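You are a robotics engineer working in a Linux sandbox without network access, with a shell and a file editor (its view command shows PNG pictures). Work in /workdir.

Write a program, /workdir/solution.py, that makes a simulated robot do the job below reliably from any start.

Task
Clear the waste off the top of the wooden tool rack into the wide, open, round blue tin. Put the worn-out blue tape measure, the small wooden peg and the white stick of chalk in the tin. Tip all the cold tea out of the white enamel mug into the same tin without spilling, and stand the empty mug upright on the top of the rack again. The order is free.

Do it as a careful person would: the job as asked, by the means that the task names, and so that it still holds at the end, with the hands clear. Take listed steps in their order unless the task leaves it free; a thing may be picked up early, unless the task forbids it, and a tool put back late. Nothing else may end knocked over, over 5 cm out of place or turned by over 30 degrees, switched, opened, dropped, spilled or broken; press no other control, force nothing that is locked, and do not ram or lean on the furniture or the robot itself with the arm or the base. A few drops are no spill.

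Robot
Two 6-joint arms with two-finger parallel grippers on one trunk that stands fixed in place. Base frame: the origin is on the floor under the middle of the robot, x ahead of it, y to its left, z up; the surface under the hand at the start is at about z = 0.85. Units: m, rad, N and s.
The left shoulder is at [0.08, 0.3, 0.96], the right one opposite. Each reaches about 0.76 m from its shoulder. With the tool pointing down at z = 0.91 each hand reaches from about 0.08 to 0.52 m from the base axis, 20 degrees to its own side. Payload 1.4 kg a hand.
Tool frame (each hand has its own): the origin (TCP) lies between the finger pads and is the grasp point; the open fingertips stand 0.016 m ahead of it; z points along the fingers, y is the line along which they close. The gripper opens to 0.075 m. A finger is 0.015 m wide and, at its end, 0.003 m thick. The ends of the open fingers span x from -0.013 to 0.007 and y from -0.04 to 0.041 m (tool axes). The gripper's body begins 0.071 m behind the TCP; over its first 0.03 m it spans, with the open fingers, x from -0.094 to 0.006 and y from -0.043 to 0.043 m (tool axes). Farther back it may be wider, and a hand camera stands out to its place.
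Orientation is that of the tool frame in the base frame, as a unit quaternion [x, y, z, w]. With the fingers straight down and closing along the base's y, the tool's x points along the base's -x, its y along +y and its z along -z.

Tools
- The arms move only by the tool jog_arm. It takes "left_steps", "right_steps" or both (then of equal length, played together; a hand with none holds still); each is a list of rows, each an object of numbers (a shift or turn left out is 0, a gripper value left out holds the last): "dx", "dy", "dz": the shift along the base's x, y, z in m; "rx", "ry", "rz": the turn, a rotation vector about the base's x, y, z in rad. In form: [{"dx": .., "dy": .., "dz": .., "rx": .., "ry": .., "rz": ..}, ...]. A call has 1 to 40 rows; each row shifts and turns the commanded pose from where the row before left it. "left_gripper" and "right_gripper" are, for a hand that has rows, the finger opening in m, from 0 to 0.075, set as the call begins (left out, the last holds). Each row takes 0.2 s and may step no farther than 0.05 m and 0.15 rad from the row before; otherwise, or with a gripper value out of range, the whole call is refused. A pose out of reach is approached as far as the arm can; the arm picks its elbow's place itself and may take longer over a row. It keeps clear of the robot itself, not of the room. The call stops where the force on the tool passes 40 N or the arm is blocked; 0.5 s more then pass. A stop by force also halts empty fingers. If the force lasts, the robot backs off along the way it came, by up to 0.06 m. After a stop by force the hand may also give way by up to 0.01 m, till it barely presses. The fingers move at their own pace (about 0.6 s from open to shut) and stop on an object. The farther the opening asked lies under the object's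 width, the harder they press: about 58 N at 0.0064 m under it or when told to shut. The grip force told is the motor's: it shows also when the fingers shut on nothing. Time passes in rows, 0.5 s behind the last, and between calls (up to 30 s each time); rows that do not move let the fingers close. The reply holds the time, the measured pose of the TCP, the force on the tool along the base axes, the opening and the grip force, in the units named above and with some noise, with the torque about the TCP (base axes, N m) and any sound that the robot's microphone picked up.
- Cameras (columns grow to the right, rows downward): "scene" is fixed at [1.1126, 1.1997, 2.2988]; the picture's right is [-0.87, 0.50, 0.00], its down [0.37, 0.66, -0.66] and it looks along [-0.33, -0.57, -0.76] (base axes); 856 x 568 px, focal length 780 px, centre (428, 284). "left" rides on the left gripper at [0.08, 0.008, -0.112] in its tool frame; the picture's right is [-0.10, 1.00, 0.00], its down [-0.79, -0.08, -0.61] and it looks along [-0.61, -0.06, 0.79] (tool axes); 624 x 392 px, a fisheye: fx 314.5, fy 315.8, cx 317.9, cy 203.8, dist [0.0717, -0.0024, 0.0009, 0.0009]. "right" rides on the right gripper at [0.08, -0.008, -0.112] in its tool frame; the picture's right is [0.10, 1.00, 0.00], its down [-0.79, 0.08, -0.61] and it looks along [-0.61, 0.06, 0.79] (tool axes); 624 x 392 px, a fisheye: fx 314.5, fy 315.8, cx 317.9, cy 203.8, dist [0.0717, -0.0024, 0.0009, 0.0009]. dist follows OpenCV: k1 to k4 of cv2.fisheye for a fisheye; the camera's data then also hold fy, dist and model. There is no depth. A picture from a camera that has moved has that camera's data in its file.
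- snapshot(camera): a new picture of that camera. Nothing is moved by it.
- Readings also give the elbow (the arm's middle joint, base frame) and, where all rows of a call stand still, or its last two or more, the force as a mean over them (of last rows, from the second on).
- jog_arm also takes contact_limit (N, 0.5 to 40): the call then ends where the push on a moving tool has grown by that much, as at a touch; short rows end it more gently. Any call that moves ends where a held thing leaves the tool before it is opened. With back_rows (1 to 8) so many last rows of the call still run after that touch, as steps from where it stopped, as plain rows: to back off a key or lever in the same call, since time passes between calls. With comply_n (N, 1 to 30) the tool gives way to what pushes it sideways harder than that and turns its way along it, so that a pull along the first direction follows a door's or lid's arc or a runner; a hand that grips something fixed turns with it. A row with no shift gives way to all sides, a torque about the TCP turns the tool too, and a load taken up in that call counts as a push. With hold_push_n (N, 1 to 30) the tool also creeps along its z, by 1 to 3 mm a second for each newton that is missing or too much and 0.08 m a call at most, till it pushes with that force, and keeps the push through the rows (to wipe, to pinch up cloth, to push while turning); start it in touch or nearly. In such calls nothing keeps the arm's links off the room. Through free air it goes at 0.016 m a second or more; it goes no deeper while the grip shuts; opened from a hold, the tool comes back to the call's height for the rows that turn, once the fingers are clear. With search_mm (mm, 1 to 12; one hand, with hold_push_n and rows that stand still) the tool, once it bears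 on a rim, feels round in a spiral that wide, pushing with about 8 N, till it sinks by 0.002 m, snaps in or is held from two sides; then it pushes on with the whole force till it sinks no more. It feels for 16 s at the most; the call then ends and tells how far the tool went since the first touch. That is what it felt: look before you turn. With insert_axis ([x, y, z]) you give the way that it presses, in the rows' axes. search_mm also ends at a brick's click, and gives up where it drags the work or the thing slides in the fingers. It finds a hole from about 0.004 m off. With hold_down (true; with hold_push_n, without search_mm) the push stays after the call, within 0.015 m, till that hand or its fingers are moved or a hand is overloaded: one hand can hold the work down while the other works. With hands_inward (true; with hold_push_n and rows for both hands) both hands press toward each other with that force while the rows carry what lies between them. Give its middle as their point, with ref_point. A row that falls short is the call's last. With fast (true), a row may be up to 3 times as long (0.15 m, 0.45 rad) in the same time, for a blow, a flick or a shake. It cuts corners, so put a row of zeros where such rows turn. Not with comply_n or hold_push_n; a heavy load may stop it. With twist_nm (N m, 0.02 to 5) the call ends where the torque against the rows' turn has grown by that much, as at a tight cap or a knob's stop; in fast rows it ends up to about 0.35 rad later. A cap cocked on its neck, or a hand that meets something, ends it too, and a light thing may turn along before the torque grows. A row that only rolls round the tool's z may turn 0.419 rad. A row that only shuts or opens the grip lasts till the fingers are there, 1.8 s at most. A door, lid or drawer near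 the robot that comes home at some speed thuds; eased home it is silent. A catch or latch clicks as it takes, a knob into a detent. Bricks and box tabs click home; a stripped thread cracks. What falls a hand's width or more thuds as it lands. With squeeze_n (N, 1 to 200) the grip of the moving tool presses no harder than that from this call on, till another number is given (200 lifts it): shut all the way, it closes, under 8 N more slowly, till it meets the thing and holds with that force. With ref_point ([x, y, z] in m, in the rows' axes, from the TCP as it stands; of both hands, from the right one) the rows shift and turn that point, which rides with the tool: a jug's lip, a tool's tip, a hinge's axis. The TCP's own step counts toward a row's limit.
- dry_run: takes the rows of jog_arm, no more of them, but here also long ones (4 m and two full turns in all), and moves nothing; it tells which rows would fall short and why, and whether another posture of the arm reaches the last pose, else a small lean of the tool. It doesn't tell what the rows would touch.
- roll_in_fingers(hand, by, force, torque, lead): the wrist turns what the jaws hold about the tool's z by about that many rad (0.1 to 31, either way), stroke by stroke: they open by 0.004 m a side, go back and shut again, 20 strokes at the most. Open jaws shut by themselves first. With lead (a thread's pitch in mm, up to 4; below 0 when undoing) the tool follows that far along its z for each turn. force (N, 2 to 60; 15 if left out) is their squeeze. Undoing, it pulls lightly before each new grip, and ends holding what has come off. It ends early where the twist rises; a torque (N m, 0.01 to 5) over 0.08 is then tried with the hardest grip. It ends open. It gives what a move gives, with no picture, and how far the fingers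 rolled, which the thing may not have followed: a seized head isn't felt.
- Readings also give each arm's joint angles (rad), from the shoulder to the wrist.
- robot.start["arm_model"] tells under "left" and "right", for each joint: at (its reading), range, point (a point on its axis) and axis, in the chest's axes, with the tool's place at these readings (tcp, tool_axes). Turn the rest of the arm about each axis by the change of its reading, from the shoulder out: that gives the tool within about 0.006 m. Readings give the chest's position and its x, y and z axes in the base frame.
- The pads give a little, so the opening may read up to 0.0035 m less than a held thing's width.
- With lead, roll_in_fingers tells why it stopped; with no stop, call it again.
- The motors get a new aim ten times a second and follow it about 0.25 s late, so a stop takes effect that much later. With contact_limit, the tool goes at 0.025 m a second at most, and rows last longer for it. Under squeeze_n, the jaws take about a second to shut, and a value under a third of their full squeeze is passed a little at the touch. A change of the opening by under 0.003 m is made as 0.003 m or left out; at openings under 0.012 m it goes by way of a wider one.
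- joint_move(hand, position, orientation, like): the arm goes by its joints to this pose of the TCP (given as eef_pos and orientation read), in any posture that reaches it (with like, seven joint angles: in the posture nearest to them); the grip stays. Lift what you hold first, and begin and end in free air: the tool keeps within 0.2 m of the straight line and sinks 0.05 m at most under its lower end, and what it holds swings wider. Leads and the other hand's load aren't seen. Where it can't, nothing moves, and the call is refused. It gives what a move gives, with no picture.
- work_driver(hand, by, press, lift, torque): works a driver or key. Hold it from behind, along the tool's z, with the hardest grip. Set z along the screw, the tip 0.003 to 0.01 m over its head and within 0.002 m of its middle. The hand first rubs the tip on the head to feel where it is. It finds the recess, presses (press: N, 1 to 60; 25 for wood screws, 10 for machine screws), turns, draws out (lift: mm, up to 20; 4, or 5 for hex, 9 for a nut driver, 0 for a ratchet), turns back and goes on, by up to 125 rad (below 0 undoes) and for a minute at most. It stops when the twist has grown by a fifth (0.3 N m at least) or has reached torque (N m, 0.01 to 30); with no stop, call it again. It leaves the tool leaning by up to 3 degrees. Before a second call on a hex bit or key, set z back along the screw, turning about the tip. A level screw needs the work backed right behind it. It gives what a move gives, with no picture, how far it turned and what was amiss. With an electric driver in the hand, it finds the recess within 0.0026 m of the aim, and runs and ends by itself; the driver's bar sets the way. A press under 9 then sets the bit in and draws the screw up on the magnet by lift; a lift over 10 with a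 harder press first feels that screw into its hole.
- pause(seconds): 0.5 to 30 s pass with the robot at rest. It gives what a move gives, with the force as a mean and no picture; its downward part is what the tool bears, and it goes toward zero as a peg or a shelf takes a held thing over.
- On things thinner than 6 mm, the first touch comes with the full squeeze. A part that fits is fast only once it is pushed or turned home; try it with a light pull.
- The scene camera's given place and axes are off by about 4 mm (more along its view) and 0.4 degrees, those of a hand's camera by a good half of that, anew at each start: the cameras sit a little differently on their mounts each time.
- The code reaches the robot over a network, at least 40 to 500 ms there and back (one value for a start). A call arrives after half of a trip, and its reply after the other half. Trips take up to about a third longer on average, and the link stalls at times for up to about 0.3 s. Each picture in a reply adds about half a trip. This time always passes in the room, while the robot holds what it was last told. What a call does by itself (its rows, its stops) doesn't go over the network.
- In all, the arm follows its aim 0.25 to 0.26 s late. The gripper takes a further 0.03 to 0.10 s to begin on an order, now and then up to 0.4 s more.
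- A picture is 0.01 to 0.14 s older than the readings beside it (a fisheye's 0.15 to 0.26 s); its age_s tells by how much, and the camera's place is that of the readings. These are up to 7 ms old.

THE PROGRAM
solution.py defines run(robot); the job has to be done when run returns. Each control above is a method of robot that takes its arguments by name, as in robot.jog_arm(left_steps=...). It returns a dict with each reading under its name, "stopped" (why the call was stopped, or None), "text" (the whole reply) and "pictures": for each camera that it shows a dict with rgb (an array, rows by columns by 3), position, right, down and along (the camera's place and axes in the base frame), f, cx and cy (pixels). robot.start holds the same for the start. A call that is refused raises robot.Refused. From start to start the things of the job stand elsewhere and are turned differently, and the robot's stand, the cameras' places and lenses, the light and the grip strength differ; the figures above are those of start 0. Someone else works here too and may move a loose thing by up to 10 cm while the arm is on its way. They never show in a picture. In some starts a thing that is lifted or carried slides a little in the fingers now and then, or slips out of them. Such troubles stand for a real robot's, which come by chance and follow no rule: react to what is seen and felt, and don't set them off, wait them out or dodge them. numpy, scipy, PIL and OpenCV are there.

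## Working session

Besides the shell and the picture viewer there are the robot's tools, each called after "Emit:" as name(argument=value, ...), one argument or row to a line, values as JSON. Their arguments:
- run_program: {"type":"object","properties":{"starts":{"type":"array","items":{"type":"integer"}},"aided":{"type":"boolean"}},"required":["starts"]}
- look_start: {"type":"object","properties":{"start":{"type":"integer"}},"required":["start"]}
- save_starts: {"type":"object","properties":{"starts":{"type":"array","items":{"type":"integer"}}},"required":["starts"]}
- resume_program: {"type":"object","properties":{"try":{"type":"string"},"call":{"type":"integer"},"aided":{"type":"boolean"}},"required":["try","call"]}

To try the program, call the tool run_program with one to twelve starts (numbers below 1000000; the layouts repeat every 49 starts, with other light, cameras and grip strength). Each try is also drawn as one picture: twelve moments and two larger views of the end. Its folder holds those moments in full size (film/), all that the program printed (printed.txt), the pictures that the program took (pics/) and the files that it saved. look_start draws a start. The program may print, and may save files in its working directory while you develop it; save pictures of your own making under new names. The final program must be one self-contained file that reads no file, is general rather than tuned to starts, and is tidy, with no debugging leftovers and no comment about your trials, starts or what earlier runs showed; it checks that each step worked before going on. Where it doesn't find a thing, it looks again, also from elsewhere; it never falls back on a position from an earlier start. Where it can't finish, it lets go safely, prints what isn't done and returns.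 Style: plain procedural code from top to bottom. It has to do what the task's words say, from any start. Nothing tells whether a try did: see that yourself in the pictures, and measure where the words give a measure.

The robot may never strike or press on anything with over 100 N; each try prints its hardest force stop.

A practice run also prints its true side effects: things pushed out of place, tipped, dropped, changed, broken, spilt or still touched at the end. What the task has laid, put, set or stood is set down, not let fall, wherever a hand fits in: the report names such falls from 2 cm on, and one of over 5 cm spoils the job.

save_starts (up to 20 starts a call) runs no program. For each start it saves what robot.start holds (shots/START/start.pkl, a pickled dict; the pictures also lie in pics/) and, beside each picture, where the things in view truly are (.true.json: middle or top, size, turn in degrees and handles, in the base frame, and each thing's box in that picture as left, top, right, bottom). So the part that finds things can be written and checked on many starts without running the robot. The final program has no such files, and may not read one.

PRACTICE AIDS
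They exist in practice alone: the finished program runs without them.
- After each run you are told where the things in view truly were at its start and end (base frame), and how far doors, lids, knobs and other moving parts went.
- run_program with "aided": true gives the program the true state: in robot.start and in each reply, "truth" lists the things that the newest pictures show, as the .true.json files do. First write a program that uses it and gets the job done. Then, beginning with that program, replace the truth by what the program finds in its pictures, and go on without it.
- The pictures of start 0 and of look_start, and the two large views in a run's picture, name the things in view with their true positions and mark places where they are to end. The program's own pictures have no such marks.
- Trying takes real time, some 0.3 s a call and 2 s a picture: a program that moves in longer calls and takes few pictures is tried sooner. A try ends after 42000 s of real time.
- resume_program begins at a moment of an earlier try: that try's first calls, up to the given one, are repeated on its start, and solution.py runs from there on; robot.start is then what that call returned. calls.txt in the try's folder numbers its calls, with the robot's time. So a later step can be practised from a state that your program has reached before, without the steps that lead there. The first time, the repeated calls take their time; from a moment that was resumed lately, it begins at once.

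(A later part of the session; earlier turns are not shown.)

```bash
cd /workdir; wc -l src/*.py; cat src/a_head.py src/b_arm.py src/c_camera.py
```

```text
   64 src/a_head.py
  116 src/b_arm.py
  211 src/c_camera.py
  170 src/d_things.py
   68 src/e_room.py
  186 src/f_plans.py
   94 src/g_moves.py
  130 src/h_looks.py
  182 src/i_job.py
   25 src/z_dev.py
 1246 total
"""Clear the rack: chalk, peg and tape measure go into the tin, and the tea is tipped in after them.

The scene camera's view of the rack top is the frame of reference. Each arm is calibrated against it
by the wood grain that its hand camera sees. Every move is planned against a model of the hand and of
what stands on the rack, and every step is checked before the next one begins.
"""
import cv2
import numpy as np
from scipy import ndimage
from scipy.optimize import least_squares
from scipy.spatial.transform import Rotation

rad = np.radians
UP = np.array([0.0, 0.0, 1.0])
TOP = 0.85  # height of the rack top
HANDS = ("left", "right")
SIDE = {"left": 1.0, "right": -1.0}
rng = np.random.default_rng(0)

# All that the program knows at the moment; filled in by run().
now = {}


def unit(v):
    return v / (np.linalg.norm(v, axis=-1, keepdims=True) + 1e-12)


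def wrap(angle):
    return (angle + np.pi) % (2 * np.pi) - np.pi


def turn(axis, angle):
    """Rotation matrices about the x (0), y (1) or z (2) axis."""
    angle = np.asarray(angle, float)
    i, j = (axis + 1) % 3, (axis + 2) % 3
    R = np.zeros(angle.shape + (3, 3))
    R[..., axis, axis] = 1
    R[..., i, i] = R[..., j, j] = np.cos(angle)
    R[..., j, i] = np.sin(angle)
    R[..., i, j] = -np.sin(angle)
    return R


def flip(R):
    return np.swapaxes(R, -1, -2)


def apply(R, v):
    return np.einsum("...ij,...j->...i", R, v)


def placed(points, p, R):
    """Points of a body in the outer frame, for one pose of the body or for many."""
    return points @ flip(R) + np.asarray(p)[..., None, :]


def combinations(*values):
    return [v.ravel() for v in np.meshgrid(*values, indexing="ij")]


def ramp(x, zero, one):
    return np.clip((x - zero) / (one - zero), 0, 1)


# ---------------------------------------------------------------- the arms

BASE = {hand: np.array([0.06, 0.3 * SIDE[hand], 0.96]) for hand in HANDS}
SHOULDER, UPPER_ARM, FOREARM, WRIST = 0.02, 0.264, np.array([0.245, 0.0, 0.06]), 0.074
WRIST_TO_TCP = np.array([0.044, 0.0, 0.1663])
LEVEL_TOOL = np.array([[0.0, 0, 1], [0, 1, 0], [-1, 0, 0]])
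LOW = np.array([-2.5, -1.536, -1.536, -1.536, -1.536, -2.06])
WAY_LOW = np.array([-2.5, -0.5, -1.25, -1.536, -1.536, -2.06])  # keeps off the trunk and short of full stretch
HIGH = np.array([2.5, 2.06, 1.483, 1.536, 1.536, 2.06])


def tool_axes(heading, tilt, roll=0.0):
    """The tool leaning from straight down towards a heading, then rolled about its own z."""
    return turn(2, heading) @ turn(1, np.pi / 2 - tilt) @ turn(0, roll) @ LEVEL_TOOL


def chain(hand, q):
    """Nominal TCP and tool axes at joint angles q, and the places of elbow, wrist and yaw motor."""
    R1 = turn(2, q[..., 0])
    R2 = R1 @ turn(1, q[..., 1])
    R3 = R2 @ turn(1, q[..., 2])
    R4 = R3 @ turn(1, q[..., 3])
    R = R4 @ turn(2, q[..., 4]) @ turn(0, q[..., 5]) @ LEVEL_TOOL
    elbow = BASE[hand] + SHOULDER * R1[..., 0] + UPPER_ARM * R2[..., 2]
    wrist = elbow + R3 @ FOREARM
    centre = wrist + WRIST * R4[..., 0]
    return centre + R @ WRIST_TO_TCP, R, elbow, wrist, centre + 0.055 * R4[..., 2]


def forward(hand, q, error=None):
    """True TCP and tool axes at joint readings q; error holds six joint offsets and a shift."""
    error = now["error"][hand] if error is None else error
    p, R = chain(hand, q + error[..., :6])[:2]
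    return p + error[..., 6:], R


def inverse(hand, p, R, error=None):
    """Joint readings for a true pose, and how much room they leave (1 is ample, under 0 is too little)."""
    error = now["error"][hand] if error is None else error
    c = p - error[6:] - R @ WRIST_TO_TCP - BASE[hand]
    q1 = np.arctan2(c[..., 1], c[..., 0])
    M = turn(2, -q1) @ R @ LEVEL_TOOL.T
    pitch = np.arctan2(-M[..., 2, 0], M[..., 0, 0])
    q5 = np.arcsin(np.clip(M[..., 1, 0], -1, 1))
    q6 = np.arctan2(-M[..., 1, 2], M[..., 1, 1])
    x = np.hypot(c[..., 0], c[..., 1]) - SHOULDER - WRIST * np.cos(pitch)
    z = c[..., 2] + WRIST * np.sin(pitch)
    span, fore = np.hypot(x, z), np.linalg.norm(FOREARM)
    q2 = np.arctan2(x, z) - np.arccos(np.clip((UPPER_ARM**2 + span**2 - fore**2) / (2 * UPPER_ARM * span), -1, 1))
    bend = np.arccos(np.clip((span**2 - UPPER_ARM**2 - fore**2) / (2 * UPPER_ARM * fore), -1, 1))
    q3 = bend - np.arctan2(FOREARM[0], FOREARM[2])
    q = np.stack([q1, q2, q3, pitch - q2 - q3, q5, q6], -1) - error[:6]
    to_limit = np.minimum(q - LOW, HIGH - q).min(-1)
    return q, np.minimum((to_limit - 0.03) / 0.12, (UPPER_ARM + fore - span - 0.003) / 0.015)


def other(hand):
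    return HANDS[hand == "left"]


def joints(hand):
    j, s = now["reading"][hand + "_joint angles"], SIDE[hand]
    return np.array([-s * j[0], j[1], j[3] - np.pi / 2, j[4], s * (j[5] - np.pi / 2), -s * j[6]])


def hand_pose(hand):
    return forward(hand, joints(hand))


def width(hand):
    return now["reading"][hand + "_width"]


def jog(hand, rows, **options):
    """One call of jog_arm. Returns why it was stopped, or None."""
    reading = now["reading"] = now["robot"].jog_arm(**{hand + "_steps": rows}, **options)
    why = reading["stopped"] or ("out of reach" if "out of reach" in reading["text"] else None)
    if why:
        now["command"][hand] = joints(hand)
    return why


def drive(hand, path, step=0.035, swing=0.11, rest=0, **options):
    """Command a path of joint angles, eased in and out, in rows of at most step m and swing rad."""
    knots = np.vstack([now["command"][hand], path])
    fine = np.vstack([np.linspace(a, b, 12, endpoint=False) for a, b in zip(knots, knots[1:])] + [knots[-1]])
    p, R = chain(hand, fine)[:2]
    turns = Rotation.from_matrix(R[1:] @ flip(R[:-1])).magnitude()
    effort = np.maximum(np.linalg.norm(np.diff(p, axis=0), axis=1) / step, turns / swing)
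    effort = np.r_[0, np.cumsum(np.maximum(effort, np.abs(np.diff(fine, axis=0)).max(1) / 0.2) + 1e-9)]
    count = int(np.ceil(effort[-1])) + (2 if effort[-1] > 1.5 else 0)
    pace = np.minimum(1, (np.minimum(np.arange(count), np.arange(count)[::-1]) + 1) / 3)
    marks = np.r_[0, np.cumsum(pace)] / pace.sum() * effort[-1]
    q = np.stack([np.interp(marks, effort, column) for column in fine.T], -1)
    p, R = chain(hand, q)[:2]
    steps = np.c_[np.diff(p, axis=0), Rotation.from_matrix(R[1:] @ flip(R[:-1])).as_rotvec()]
    rows = [dict(zip(("dx", "dy", "dz", "rx", "ry", "rz"), map(float, s))) for s in steps] + [{}] * rest
    for first in range(0, len(rows), 40):
        why = jog(hand, rows[first:first + 40], **options)
        if why:
            return why
        now["command"][hand] = q[min(first + 40, count)]
    return None


def set_fingers(hand, opening, **options):
    return jog(hand, [{}] * 3, **{hand + "_gripper": float(opening)}, **options)


def posture(hand, bearing, reach, height, tilt, roll=0.0, heading=None):
    """Joint angles for a pose given in degrees and as for the left arm; the right arm mirrors it."""
    bearing, heading = rad([bearing, bearing if heading is None else heading]) * SIDE[hand]
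    p = BASE[hand] * [1, 1, 0] + [reach * np.cos(bearing), reach * np.sin(bearing), height]
    return inverse(hand, p, tool_axes(heading, rad(tilt), rad(roll) * SIDE[hand]))[0]




# ---------------------------------------------------------------- the cameras

CELL = 0.002
GRID = np.stack(np.meshgrid(np.arange(0.26, 1.04, CELL), np.arange(-0.76, 0.7, CELL), TOP, indexing="ij"), -1)[:, :, 0]
RACK_DEPTH = 0.56
DOUBT = np.r_[rad([0.6, 0.5, 0.6, 2.6, 2.0, 1.8]), 0.012, 0.01, 0.004]  # likely size of an arm's errors
SLACK = np.r_[rad([0.15, 0.15, 0.2, 0.3, 0.3, 0.3]), 0.001, 0.001, 0.001]  # and how they vary from pose to pose
FINGER = np.array([[0.0075, 0, 0.014], [-0.006, 0, 0.014], [0.0075, 0.003, 0.014], [-0.006, 0.003, 0.014],
                   [0.0075, 0.007, -0.012], [0.0075, 0.024, -0.057], [0.0075, 0.024, -0.072], [0.0075, 0, -0.072],
                   [-0.045, 0, -0.057], [-0.045, 0.024, -0.057]])
PALM = np.stack(combinations([-0.09, 0.012], [-0.05, 0.05], [-0.115, -0.072]), -1)


def picture_axes(picture):
    u, _, v = np.linalg.svd(np.array([picture["right"], picture["down"], picture["along"]], float))
    return (u @ v).T


def camera_mount(hand):
    """Place and axes of a hand's camera in its tool frame."""
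    picture = now["robot"].start["pictures"][hand]
    p, R = chain(hand, joints(hand))[:2]
    return R.T @ (picture["position"] - p), R.T @ picture_axes(picture)


def camera_pose(view, error=None):
    if view["hand"] is None:
        return view["position"], picture_axes(view)
    p, R = forward(view["hand"], view["q"], view.get("error") if error is None else error)
    offset, axes = now["mount"][view["hand"]]
    return p + R @ offset, R @ axes


def pixels(view, points):
    """Pixels of points that are given in the camera's own frame."""
    off_axis = np.hypot(points[..., 0], points[..., 1]) + 1e-9
    if "dist" in view:
        angle = np.arctan2(off_axis, points[..., 2])
        scale = angle * np.polyval(np.r_[view["dist"][::-1], 1], angle**2) / off_axis
    else:
        scale = 1 / np.maximum(points[..., 2], 1e-3)
    return points[..., :2] * scale[..., None] * [view["f"], view.get("fy", view["f"])] + [view["cx"], view["cy"]]


def project(view, points):
    p, R = camera_pose(view)
    return pixels(view, (points - p) @ R)


def sample(image, uv):
    values = ndimage.map_coordinates(image, [uv[..., 1].ravel(), uv[..., 0].ravel()], order=1, output=np.float32)
    return values.reshape(uv.shape[:-1])


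def on_grid(image, points):
    return sample(image, (points[..., 1::-1] - GRID[0, 0, 1::-1]) / CELL)


def blur(image, sigma):
    return cv2.GaussianBlur(image.astype(np.float32), (0, 0), sigma)


def shrink(mask, cells):
    return cv2.erode(mask.astype(np.uint8), np.ones((2 * cells + 1,) * 2)) > 0


def fingers(opening):
    """The corners of both fingers in the tool frame."""
    return [(FINGER + [0, opening / 2, 0]) * [1, side, 1] for side in (1, -1)]


def make_view(picture, hand, opening):
    """A picture with the arm's posture, the pixels that the gripper leaves clear, and its tones."""
    view = dict(picture, hand=hand)
    hidden = np.zeros(picture["rgb"].shape[:2], np.uint8)
    if hand:
        offset, axes = now["mount"][hand]
        R = picture_axes(picture) @ axes.T
        view["q"] = inverse(hand, picture["position"] - R @ offset, R, np.zeros(9))[0]
        for part in fingers(opening) + [PALM]:
            cv2.fillConvexPoly(hidden, cv2.convexHull(np.int32(pixels(view, (part - offset) @ axes))), 1)
    r, g, b = np.log(blur(picture["rgb"], 0.7) + 4).transpose(2, 0, 1)
    return dict(view, clear=np.float32(shrink(hidden == 0, 6)), tones=(r - g, g - b, g))


def pine_tones(views):
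    """How a camera shows the pine top: the commonest of the warmer colours where the rack must be."""
    samples = []
    for view in views:
        uv = project(view, GRID[90:270:4, 140:590:4])
        samples.append(np.stack([sample(tone, uv) for tone in view["tones"]], -1)[sample(view["clear"], uv) > 0.9])
    tones = np.vstack(samples)
    tones = tones[tones[:, 2] > 3.6]
    warmth = tones[:, 0] + tones[:, 1]
    tones = rng.permutation(tones[warmth > np.percentile(warmth, 60) - 0.25])[:800]
    alike = (((tones[:, None] - tones) / [0.06, 0.09, 0.6]) ** 2).sum(-1) < 1
    return np.median(tones[alike[np.argmax(alike.sum(1))]], 0)


def add_colours(views):
    """Give one camera's views maps of the colours that matter, taken relative to the pine."""
    hand = views[0]["hand"]
    if hand not in now["pine"]:
        now["pine"][hand] = pine_tones(views)
    for view in views:
        red, yellow, light = [tone - pine for tone, pine in zip(view.pop("tones"), now["pine"][hand])]
        warmth = (red + yellow) / 0.47 + 1  # 0 for grey, 1 for the pine top, below 0 for blue
        wood = (warmth > 0.62) & (yellow < 0.17 + 0.5 * np.maximum(red, 0)) & (abs(red - 0.14) < 0.26) & (light > -1.1)
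        cool = ramp(warmth, 0.8, 0.2)
        view.update(light=light, wood=np.float32(wood), cool=cool,
                    white=cool * ramp(light, -0.8, -0.4) * ramp(warmth, -0.7, -0.4),
                    dark=cool * ramp(light, -0.1, -0.5) * ramp(warmth, -1.2, -0.6),
                    orange=np.clip(red / 0.08, -1.0, 2.2) * blur(wood, 1.0) * ramp(yellow - red, -0.2, -0.12),
                    plain=shrink(wood & (red < 0.16) & (yellow < 0.17), 2) * view["clear"])
    return views


def top_view(view):
    """The brightness of the rack top as one view sees it, on the grid, and where it shows bare wood."""
    uv = project(view, GRID)
    steep = unit(GRID - camera_pose(view)[0])[..., 2] < -0.35
    return sample(view["light"], uv), shrink((sample(view["wood"], uv) > 0.9) & steep & on_rack(GRID, 0.01), 2)


def on_rack(points, margin):
    """Whether points lie over the part of the rack top that the arms can work on."""
    return (np.abs(points[..., 0] - now["rack"]) < RACK_DEPTH / 2 - margin) & (np.abs(points[..., 1]) < 0.62)


def find_rack(views):
    """The x of the rack top's middle line: most wood lies just inside its long edges, least just outside."""
    strip = GRID[:, np.abs(GRID[0, :, 1]) < 0.45]
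    wood = sum(sample(view["wood"] - 0.5 * view["clear"], project(view, strip)) for view in views).mean(1)
    inside = RACK_DEPTH / 2 - np.abs(strip[:, :1, 0] - strip[:, 0, 0])
    return strip[np.argmax((np.sign(inside) * (np.abs(inside) < 0.03) + 0.3 * (inside > 0)) @ wood), 0, 0]


def grain(light, bare, fine, coarse):
    """The wood's pattern between two scales, at even contrast."""
    band = bare * np.subtract(*[blur(light * bare, s) / (blur(bare, s) + 1e-4) for s in (fine, coarse)])
    return np.tanh(band / (2.5 * np.sqrt((band**2).sum() / (bare.sum() + 1)) + 1e-6))


def grain_patch(view, scales, count):
    """Sight lines of a view to bare wood, the pattern seen along them, and the pattern to match it to."""
    light, bare = top_view(view)
    wanted, known = now["reference"]
    if scales[0] < 2:
        bare = known = bare & known
    cells = np.flatnonzero(shrink(bare, 1))
    cells = rng.choice(cells, min(len(cells) * count // 30000, count), replace=False)
    p, R = camera_pose(view)
    return (GRID.reshape(-1, 3)[cells] - p) @ R, grain(light, bare, *scales).ravel()[cells], grain(wanted, known, *scales)


def grain_found(view, error):
    """The reference pattern where a view's sight lines meet the top, if the arm had this error."""
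    lines, _, wanted = view["patch"]
    p, R = camera_pose(view, error)
    lines = lines @ flip(R)
    return on_grid(wanted, p[..., None, :] + lines * (TOP - p[..., None, 2:]) / np.minimum(lines[..., 2:], -1e-3))


def grain_match(views, error):
    seen = np.concatenate([view["patch"][1] for view in views])
    found = np.concatenate([grain_found(view, error) for view in views], -1)
    return found @ seen / np.sqrt((seen @ seen) * ((found**2).sum(-1) + 0.1 * (seen @ seen)) + 1e-9)


def fit_errors(views, error, usual, doubt):
    """Gauss-Newton for the arm's errors, held near the usual ones, and for those at each single view."""
    count = len(views)
    x = (np.array([error] + [view["error"] for view in views]) - usual) / DOUBT
    ties = np.c_[np.ones(count), -np.eye(count)]
    prior = np.kron(ties.T @ ties, np.diag((DOUBT / SLACK) ** 2))
    prior[:9, :9] += np.diag((DOUBT / doubt) ** 2)
    probes = 0.02 * np.vstack([np.zeros(9), np.eye(9), -np.eye(9)])
    for _ in range(8):
        matrix, pull = prior.copy(), prior @ x.ravel()
        for k, view in enumerate(views, 1):
            found = grain_found(view, usual + (x[k] + probes) * DOUBT)
            misfit, slope = found[0] - view["patch"][1], (found[1:10] - found[10:]) / 0.04
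            weighted = slope * 0.15 / (1 + (misfit / 0.35) ** 2)
            matrix[9 * k:9 * k + 9, 9 * k:9 * k + 9] += weighted @ slope.T
            pull[9 * k:9 * k + 9] += weighted @ misfit
        x -= 1.4 * np.linalg.solve(matrix, pull).reshape(x.shape)
    return usual + x * DOUBT


def calibrate(views, usual, doubt):
    """An arm's errors from its views, and how well the grain then matches, from 0 to 1."""
    for view in views:
        view["error"] = usual
        view["patch"] = grain_patch(view, (3, 12), 3500 // len(views))
    if sum(len(view["patch"][1]) for view in views) < 200:
        return usual, 0.0
    trials = usual + rng.normal(size=(800 * len(views), 9)) * doubt
    for spread in (0.3, 0.15, 0.0):
        best = trials[np.argsort(-grain_match(views, trials))[:20]]
        trials = np.vstack([best] + [best + rng.normal(size=best.shape) * doubt * spread for _ in range(60)])
    errors = [best[0]] * (len(views) + 1)
    for scales in ((2.5, 10), (1.5, 7), (1.0, 5)):
        for view, error in zip(views, errors[1:]):
            view["error"] = error
            view["patch"] = grain_patch(view, scales, 6000)
        errors = fit_errors(views, errors[0], usual, doubt)
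    for view, error in zip(views, errors[1:]):
        view["error"] = error
    return errors[0], np.mean([grain_match([view], view["error"]) for view in views])
```

```bash
cd /workdir; cat src/d_things.py src/e_room.py
```

```text
# ---------------------------------------------------------------- finding the things

def ring(radius, z, count=32):
    angle = np.arange(count) * 2 * np.pi / count
    return np.stack([radius * np.cos(angle), radius * np.sin(angle), np.full(count, z)], -1)


def rod(length, radius, sides):
    end = ring(radius, 0.0, sides)[:, [2, 0, 1]]
    return np.vstack([end + [x, 0, end[:, 2].max()] for x in (-length / 2, length / 2)])


TIN_RADIUS, TIN_HEIGHT, MUG_RADIUS, MUG_HEIGHT = 0.098, 0.085, 0.0425, 0.08
TAPE_FACE = np.vstack([ring(0.034, 0.0, 16)[:9, :2], [[-0.034, -0.032], [0.034, -0.032]]])
HANDLE = np.array([[0.052, 0, 0.068], [0.062, 0, 0.067], [0.07, 0, 0.06], [0.072, 0, 0.05], [0.068, 0, 0.039],
                   [0.06, 0, 0.031], [0.05, 0, 0.026]])
SHAPES = {  # corner points, with the origin under the middle
    "tin": np.vstack([ring(TIN_RADIUS, 0.0), ring(TIN_RADIUS, TIN_HEIGHT)]),
    "mug": np.vstack([ring(0.039, 0.0), ring(0.0412, 0.004), ring(0.042, 0.078)]),
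    "rim": ring(MUG_RADIUS, MUG_HEIGHT),
    "chalk": rod(0.08, 0.006, 12),
    "peg": rod(0.06, 0.01, 6),
    "tape": np.array([[x, y, z + 0.032] for x, z in TAPE_FACE for y in (-0.015, 0.015)]),
    "fallen tape": np.array([[x, y, z] for x, y in TAPE_FACE for z in (0.0, 0.031)]),
}
COLOUR = {"tin": "cool", "mug": "white", "chalk": "white", "peg": "orange", "tape": "dark", "fallen tape": "dark"}
TRIAL_TURNS = {"tape": [0, 45, 90, 135], "fallen tape": [0, 90, 180, 270]}


def outline(view, shape, p, R, count=48):
    """Points round a convex shape's silhouette and their outward normals, in the shape's own frame."""
    eye = (camera_pose(view)[0] - p) @ R
    ahead = unit(shape.mean(0) - eye)
    across = unit(np.cross(ahead, [0.3, 0.1, 1.0]))
    flat = (shape - eye) @ np.c_[across, np.cross(ahead, across)] / np.maximum((shape - eye) @ ahead, 1e-3)[:, None]
    hull = cv2.convexHull(np.float32(flat * 100), returnPoints=False).ravel()
    hull = np.r_[hull, hull[0]]
    lengths = np.r_[0, np.cumsum(np.linalg.norm(np.diff(flat[hull], axis=0), axis=1))]
    marks = (np.arange(count) + 0.5) / count * lengths[-1]
    points = np.stack([np.interp(marks, lengths, column) for column in shape[hull].T], -1)
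    normals = unit(np.cross(np.diff(shape[hull], axis=0)[np.searchsorted(lengths, marks) - 1], points - eye))
    return points, normals * np.sign(((points - shape.mean(0)) * normals).sum(1))[:, None]


def likeness(name, views, p, R, reach):
    """How well poses of a thing, all close to the first, fit the views, and how much of the thing is in sight."""
    if name == "rim":
        return rim_likeness(views[0], p, R, reach), 1.0
    score, sight = np.zeros(len(p)), 0.0
    for view in views:
        eye = camera_pose(view)[0]
        points, normals = outline(view, SHAPES[name], p[0], R[0])
        inner = min(reach, 0.8 * SHAPES[name][:, 1].max())
        probes = points + np.array([-inner, -inner / 2, reach / 2, reach])[:, None, None] * normals
        uv = project(view, placed(probes.reshape(-1, 3), p, R)).reshape(len(p), 4, -1, 2)
        sharpness = min(1.0, view["f"] / np.linalg.norm(p[0] - eye) / 900) ** 2
        weight = sharpness * sample(view["clear"], uv[0]).min(0) / len(points)
        if weight.sum() < 0.02:
            continue
        step = np.einsum("k,nkm->nm", [0.5, 0.5, -0.5, -0.5], sample(view[COLOUR[name]], uv))
        if name == "peg":
            edge = np.einsum("k,nkm->nm", [0.5, 0.5, -0.5, -0.5], sample(view["light"], uv))
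            edge = np.tanh(np.maximum(edge, np.minimum(-edge - 0.12, 0.1)).clip(-0.05) / 0.12)
            step = (0.6 * np.tanh(step) + 0.6 * edge) * sample(view["wood"], uv[:, [0, 3]]).min(1)
        score += step @ weight
        sight += weight.sum()
        if name == "mug":
            score += sharpness * rim_likeness(view, p, R, reach)
    return score / (sight + 0.15), sight


def rim_likeness(view, p, R, reach):
    """How well poses of the mug put its rim on a dark line that ends where the rim does."""
    rim = ring(MUG_RADIUS, 0.0, 40)
    eye = (camera_pose(view)[0] - p[0]) @ R[0] - (MUG_HEIGHT - 0.001) * UP
    ends = np.repeat(unit(np.cross(UP, eye)) * [[1], [-1]], 4, 0)
    normals = np.vstack([unit(np.cross(np.cross(UP, rim), rim - eye)), ends])
    offsets = np.array([-0.002, 0, 0, 0, 0.002]) + reach * np.linspace(-0.6, 0.6, 5)
    probes = np.vstack([rim, MUG_RADIUS * ends]) + (MUG_HEIGHT - 0.001) * UP + offsets[:, None, None] * normals
    uv = project(view, placed(probes.reshape(-1, 3), p, R)).reshape(len(p), 5, -1, 2)
    light = sample(view["light"], uv)
    steps = np.tanh((light[:, [0, 4]] - (light[:, 1:4].min(1) + light[:, 2])[:, None] / 2) / 0.6)
    return (steps.min(1) + steps.mean(1)) / 2 @ sample(view["clear"], uv[0]).min(0) / len(normals)


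def snap(name, views, p, R, spread):
    """Move a pose, by about spread (a shift and a turn), till the thing's outline lies on the pictures' edges."""
    for scale, reach in ((1.0, 0.01), (0.7, 0.007), (0.45, 0.005), (0.25, 0.003), (0.12, 0.002), (0.06, 0.002)):
        steps = np.vstack([np.zeros(6), rng.normal(size=(20 * np.count_nonzero(spread) ** 2, 6)) * spread * scale])
        turns = Rotation.from_rotvec(steps[:, 3:]).as_matrix()
        middle = R @ SHAPES[name].mean(0)
        score, sight = likeness(name, views, p + steps[:, :3] + middle - turns @ middle, turns @ R, reach)
        step = steps[np.argsort(-score)[:5]].mean(0)
        change = Rotation.from_rotvec(step[3:]).as_matrix()
        p, R = p + step[:3] + middle - change @ middle, change @ R
    score, sight = likeness(name, views, p[None], R[None], 0.004)
    return {"name": name, "p": p, "R": R, "score": score[0], "sight": sight}


def seeds(name, views, allowed, count):
    """Places and turns where the views, laid flat at the thing's mid height, look most like its footprint."""
    shape, grid = SHAPES[name], GRID[::2, ::2]
    total, weight = 0.0, 0.4 if name == "peg" else 0.05
    for view in views:
        uv = project(view, grid + UP * shape[:, 2].mean())
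        near = np.minimum(1, view["f"] / np.linalg.norm(grid - camera_pose(view)[0], axis=-1) / 900) ** 2
        clear = sample(view["clear"], uv) * near
        colour = sample(view[COLOUR[name]], uv)
        if name == "peg":  # as light as the wood round it, unlike a knot
            clear, light = clear * sample(view["wood"], uv), sample(view["light"], uv)
            colour = colour + np.clip((light - blur(light * clear, 4) / (blur(clear, 4) + 1e-4)) / 0.48, -0.75, 0.25)
        total, weight = total + clear * colour, weight + clear
    yaws = rad(np.arange(0, 180, 15)) if name in ("chalk", "peg", "tape") else np.zeros(1)
    maps = []
    for yaw in yaws:
        stamp = np.zeros((71, 71), np.uint8)
        corners = (shape @ turn(2, yaw).T)[:, 1::-1] / (2 * CELL) + 35
        cv2.fillConvexPoly(stamp, cv2.convexHull(np.int32(corners.round())), 1)
        margin = cv2.dilate(stamp, np.ones((7, 7))) - stamp
        along, across = (np.dstack(np.mgrid[-35:36, -35:36]) @ turn(2, yaw)[:2, :2]).transpose(2, 0, 1)
        end = np.abs(along) * np.ptp(shape[:, 1]) > np.abs(across) * np.ptp(shape[:, 0])
        sides = [margin * part for part in (end & (along > 0), end & (along < 0), ~end & (across > 0), ~end & (across < 0))]
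        steps = [cv2.filter2D(np.float32(total / weight), -1, stamp / stamp.sum() - side / side.sum()) for side in sides]
        maps.append(np.min(steps, 0) if name in ("chalk", "peg") else np.mean(steps, 0))
    best = np.where(allowed(grid), np.max(maps, 0), -9)
    peaks = np.argwhere((best == ndimage.maximum_filter(best, 11)) & (best > 0.05))
    peaks = peaks[np.argsort(-best[tuple(peaks.T)])[:count]]
    return [(grid[i, j], turn(2, yaws[np.argmax(np.array(maps)[:, i, j])])) for i, j in peaks]


def handle_direction(views, p):
    """The mug's turn: where its handle would stand out white in the views and cover no bare wood."""
    R = turn(2, rad(np.arange(0, 360, 4)))
    score = np.zeros(len(R))
    for view in views:
        uv = project(view, placed(HANDLE, p, R))
        body = np.zeros(view["clear"].shape, np.uint8)
        cv2.fillConvexPoly(body, cv2.convexHull(np.int32(project(view, SHAPES["mug"] + p))), 1)
        near = min(1.0, view["f"] / np.linalg.norm(p - camera_pose(view)[0]) / 900)
        evidence = (0.3 * view["white"] - (1 - view["cool"])) * view["clear"] * (body == 0)
        score += near * sample(evidence, uv).mean(1)
    return R[np.argmax(ndimage.gaussian_filter1d(score, 1.0, mode="wrap"))]


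def find(name, views, near=None, within=0.14):
    """The best match for a thing that lies on the rack top, anywhere or close to a given place."""
    def allowed(points):
        free = on_rack(points, -0.01) & (points[..., 0] < now["rack"] + 0.22)
        if near is not None:
            free &= np.linalg.norm(points[..., :2] - near[:2], axis=-1) < within
        if name != "tin" and "tin" in now["things"]:
            free &= np.linalg.norm(points[..., :2] - now["things"]["tin"]["p"][:2], axis=-1) > TIN_RADIUS
        return free

    found = []
    for shape in ("tape", "fallen tape") if "tape" in name else (name,):
        size = 0.012 if shape in ("tin", "mug") else 0.006
        spread = np.array([size, size, 0, 0, 0, 0 if shape in ("tin", "mug") else 0.25])
        old = now["things"].get(name)
        if near is not None and old and old["name"] == shape:
            found.append(snap(shape, views, old["p"], old["R"], spread / 2))
        for p, R in seeds(shape, views, allowed, (12 if shape == "peg" else 4) // (1 if near is None else 2)):
            found += [snap(shape, views, p, turn(2, yaw) @ R, spread) for yaw in rad(TRIAL_TURNS.get(shape, [0]))]
    best = max(found, key=lambda thing: thing["score"], default=None)
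    if best and name == "mug":
        best["R"] = handle_direction(views, best["p"])
    now["runners"] = sorted([t["score"] for t in found if np.linalg.norm(t["p"] - best["p"]) > 0.03 or t["name"] != best["name"]] + [0])[-1]  # DEV
    return best


# ---------------------------------------------------------------- room to move

VOXEL = 0.01
VOXELS = np.stack(np.meshgrid(np.arange(0.2, 1.1, VOXEL), np.arange(-0.8, 0.8, VOXEL),
                              TOP + np.arange(0.005, 0.42, VOXEL), indexing="ij"), -1)
# Balls (x, y, z, radius) that fill the hand and one finger, and points that stand for a carried thing.
HAND_BALLS = np.array([[x, y, -0.087, 0.018] for x in (-0.079, -0.044, -0.009) for y in (-0.038, 0.0, 0.038)]
                      + [[-0.044, 0, -0.12, 0.036], [-0.044, 0, -0.166, 0.04], [0.08, 0, -0.115, 0.022], [0.04, 0, -0.125, 0.02]])
FINGER_BALLS = np.array([[0.001, 0.0, 0.009, 0.006], [-0.002, 0.002, -0.006, 0.007], [0.001, 0.005, -0.024, 0.007],
                         [-0.016, 0.005, -0.024, 0.007], [-0.002, 0.009, -0.044, 0.01], [-0.026, 0.009, -0.044, 0.01],
                         [-0.004, 0.012, -0.062, 0.012], [-0.034, 0.012, -0.062, 0.012]])
BODIES = {name: SHAPES[name][::step] for name, step in (("chalk", 4), ("peg", 2), ("tape", 1), ("fallen tape", 1))}
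BODIES["mug"] = np.vstack([ring(0.041, z, 10) for z in (0.002, 0.04, 0.078)] + [HANDLE[1::2] + [0.003, 0, 0]])


def distance_to(thing, points):
    local = (points - thing["p"]) @ thing["R"]
    if thing["name"] in ("tin", "mug"):
        radius, height = (TIN_RADIUS, TIN_HEIGHT) if thing["name"] == "tin" else (MUG_RADIUS, MUG_HEIGHT)
        wall = np.hypot(np.hypot(local[..., 0], local[..., 1]) - radius, np.maximum(local[..., 2] - height, 0))
        if thing["name"] == "tin":
            return wall
        return np.minimum(wall, np.linalg.norm(local - [0.055, 0, 0.048], axis=-1) - 0.022)
    shape = SHAPES[thing["name"]]
    return np.linalg.norm(local - np.clip(local, shape.min(0), shape.max(0)), axis=-1)


def map_clutter(views):
    """Distances to all else on the rack: the space in front of which no view has seen bare wood."""
    for view in views:
        now["seen through"] |= sample(view["plain"], project(view, VOXELS)) > 0.5
    solid = ~now["seen through"] & (VOXELS[..., 0] > now["rack"] - RACK_DEPTH / 2 + 0.05)
    solid[..., 4:] = np.logical_and.accumulate(solid[..., 4:], -1)
    height = (solid * VOXELS[..., 2]).max(-1)
    for thing in now["things"].values():
        footprint = VOXELS[:, :, 4]
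        inside = np.linalg.norm(footprint[..., :2] - thing["p"][:2], axis=-1) < {"tin": TIN_RADIUS, "mug": MUG_RADIUS}.get(thing["name"], 0)
        now["claimed"] |= inside | (distance_to(thing, footprint) < 0.025)
    height = ndimage.grey_opening(np.where(now["claimed"] | (height < TOP + 0.04), 0, height), 2)
    now["height"] = height
    now["clutter"] = np.float32(ndimage.distance_transform_edt(VOXELS[..., 2] > height[..., None]) - 0.5) * VOXEL


def free_space(points, skip=()):
    """How far points are from all that stands on the rack, but for the things named in skip."""
    cells = np.moveaxis((points - VOXELS[0, 0, 0]) / VOXEL, -1, 0)
    space = ndimage.map_coordinates(now["clutter"], cells, order=1, mode="nearest")
    for name, thing in now["things"].items():
        if name not in skip:
            space = np.minimum(space, distance_to(thing, points))
    return space


def gap(hand, q, opening, load=None, skip=(), landing=False):
    """The least room round the arm and its load; when landing, fingers and load may touch the top."""
    error = now["error"][hand]
    p, R, elbow, wrist, motor = chain(hand, q + error[:6])
    balls = np.vstack([HAND_BALLS] + [(FINGER_BALLS + [0, opening / 2, 0, 0]) * [1, side, 1, 1] for side in (1, -1)])
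    parts = [np.stack([motor, wrist, (2 * wrist + elbow) / 3], -2), placed(balls[:, :3], p, R)]
    points = np.concatenate(parts + ([] if load is None else [placed(load, p, R)]), -2) + error[6:]
    radii = np.r_[0.04, 0.045, 0.035, balls[:, 3], np.full(points.shape[-2] - len(balls) - 3, 0.003)]
    idle = placed(np.array([-0.01, 0, -0.1])[None], *hand_pose(other(hand)))
    space = np.minimum(free_space(points, skip), np.linalg.norm(points - idle, axis=-1) - 0.14)
    raised = 3 + len(HAND_BALLS) if landing else None
    space[..., :raised] = np.minimum(space[..., :raised], points[..., :raised, 2] - TOP)
    return (space - radii).min(-1)
```

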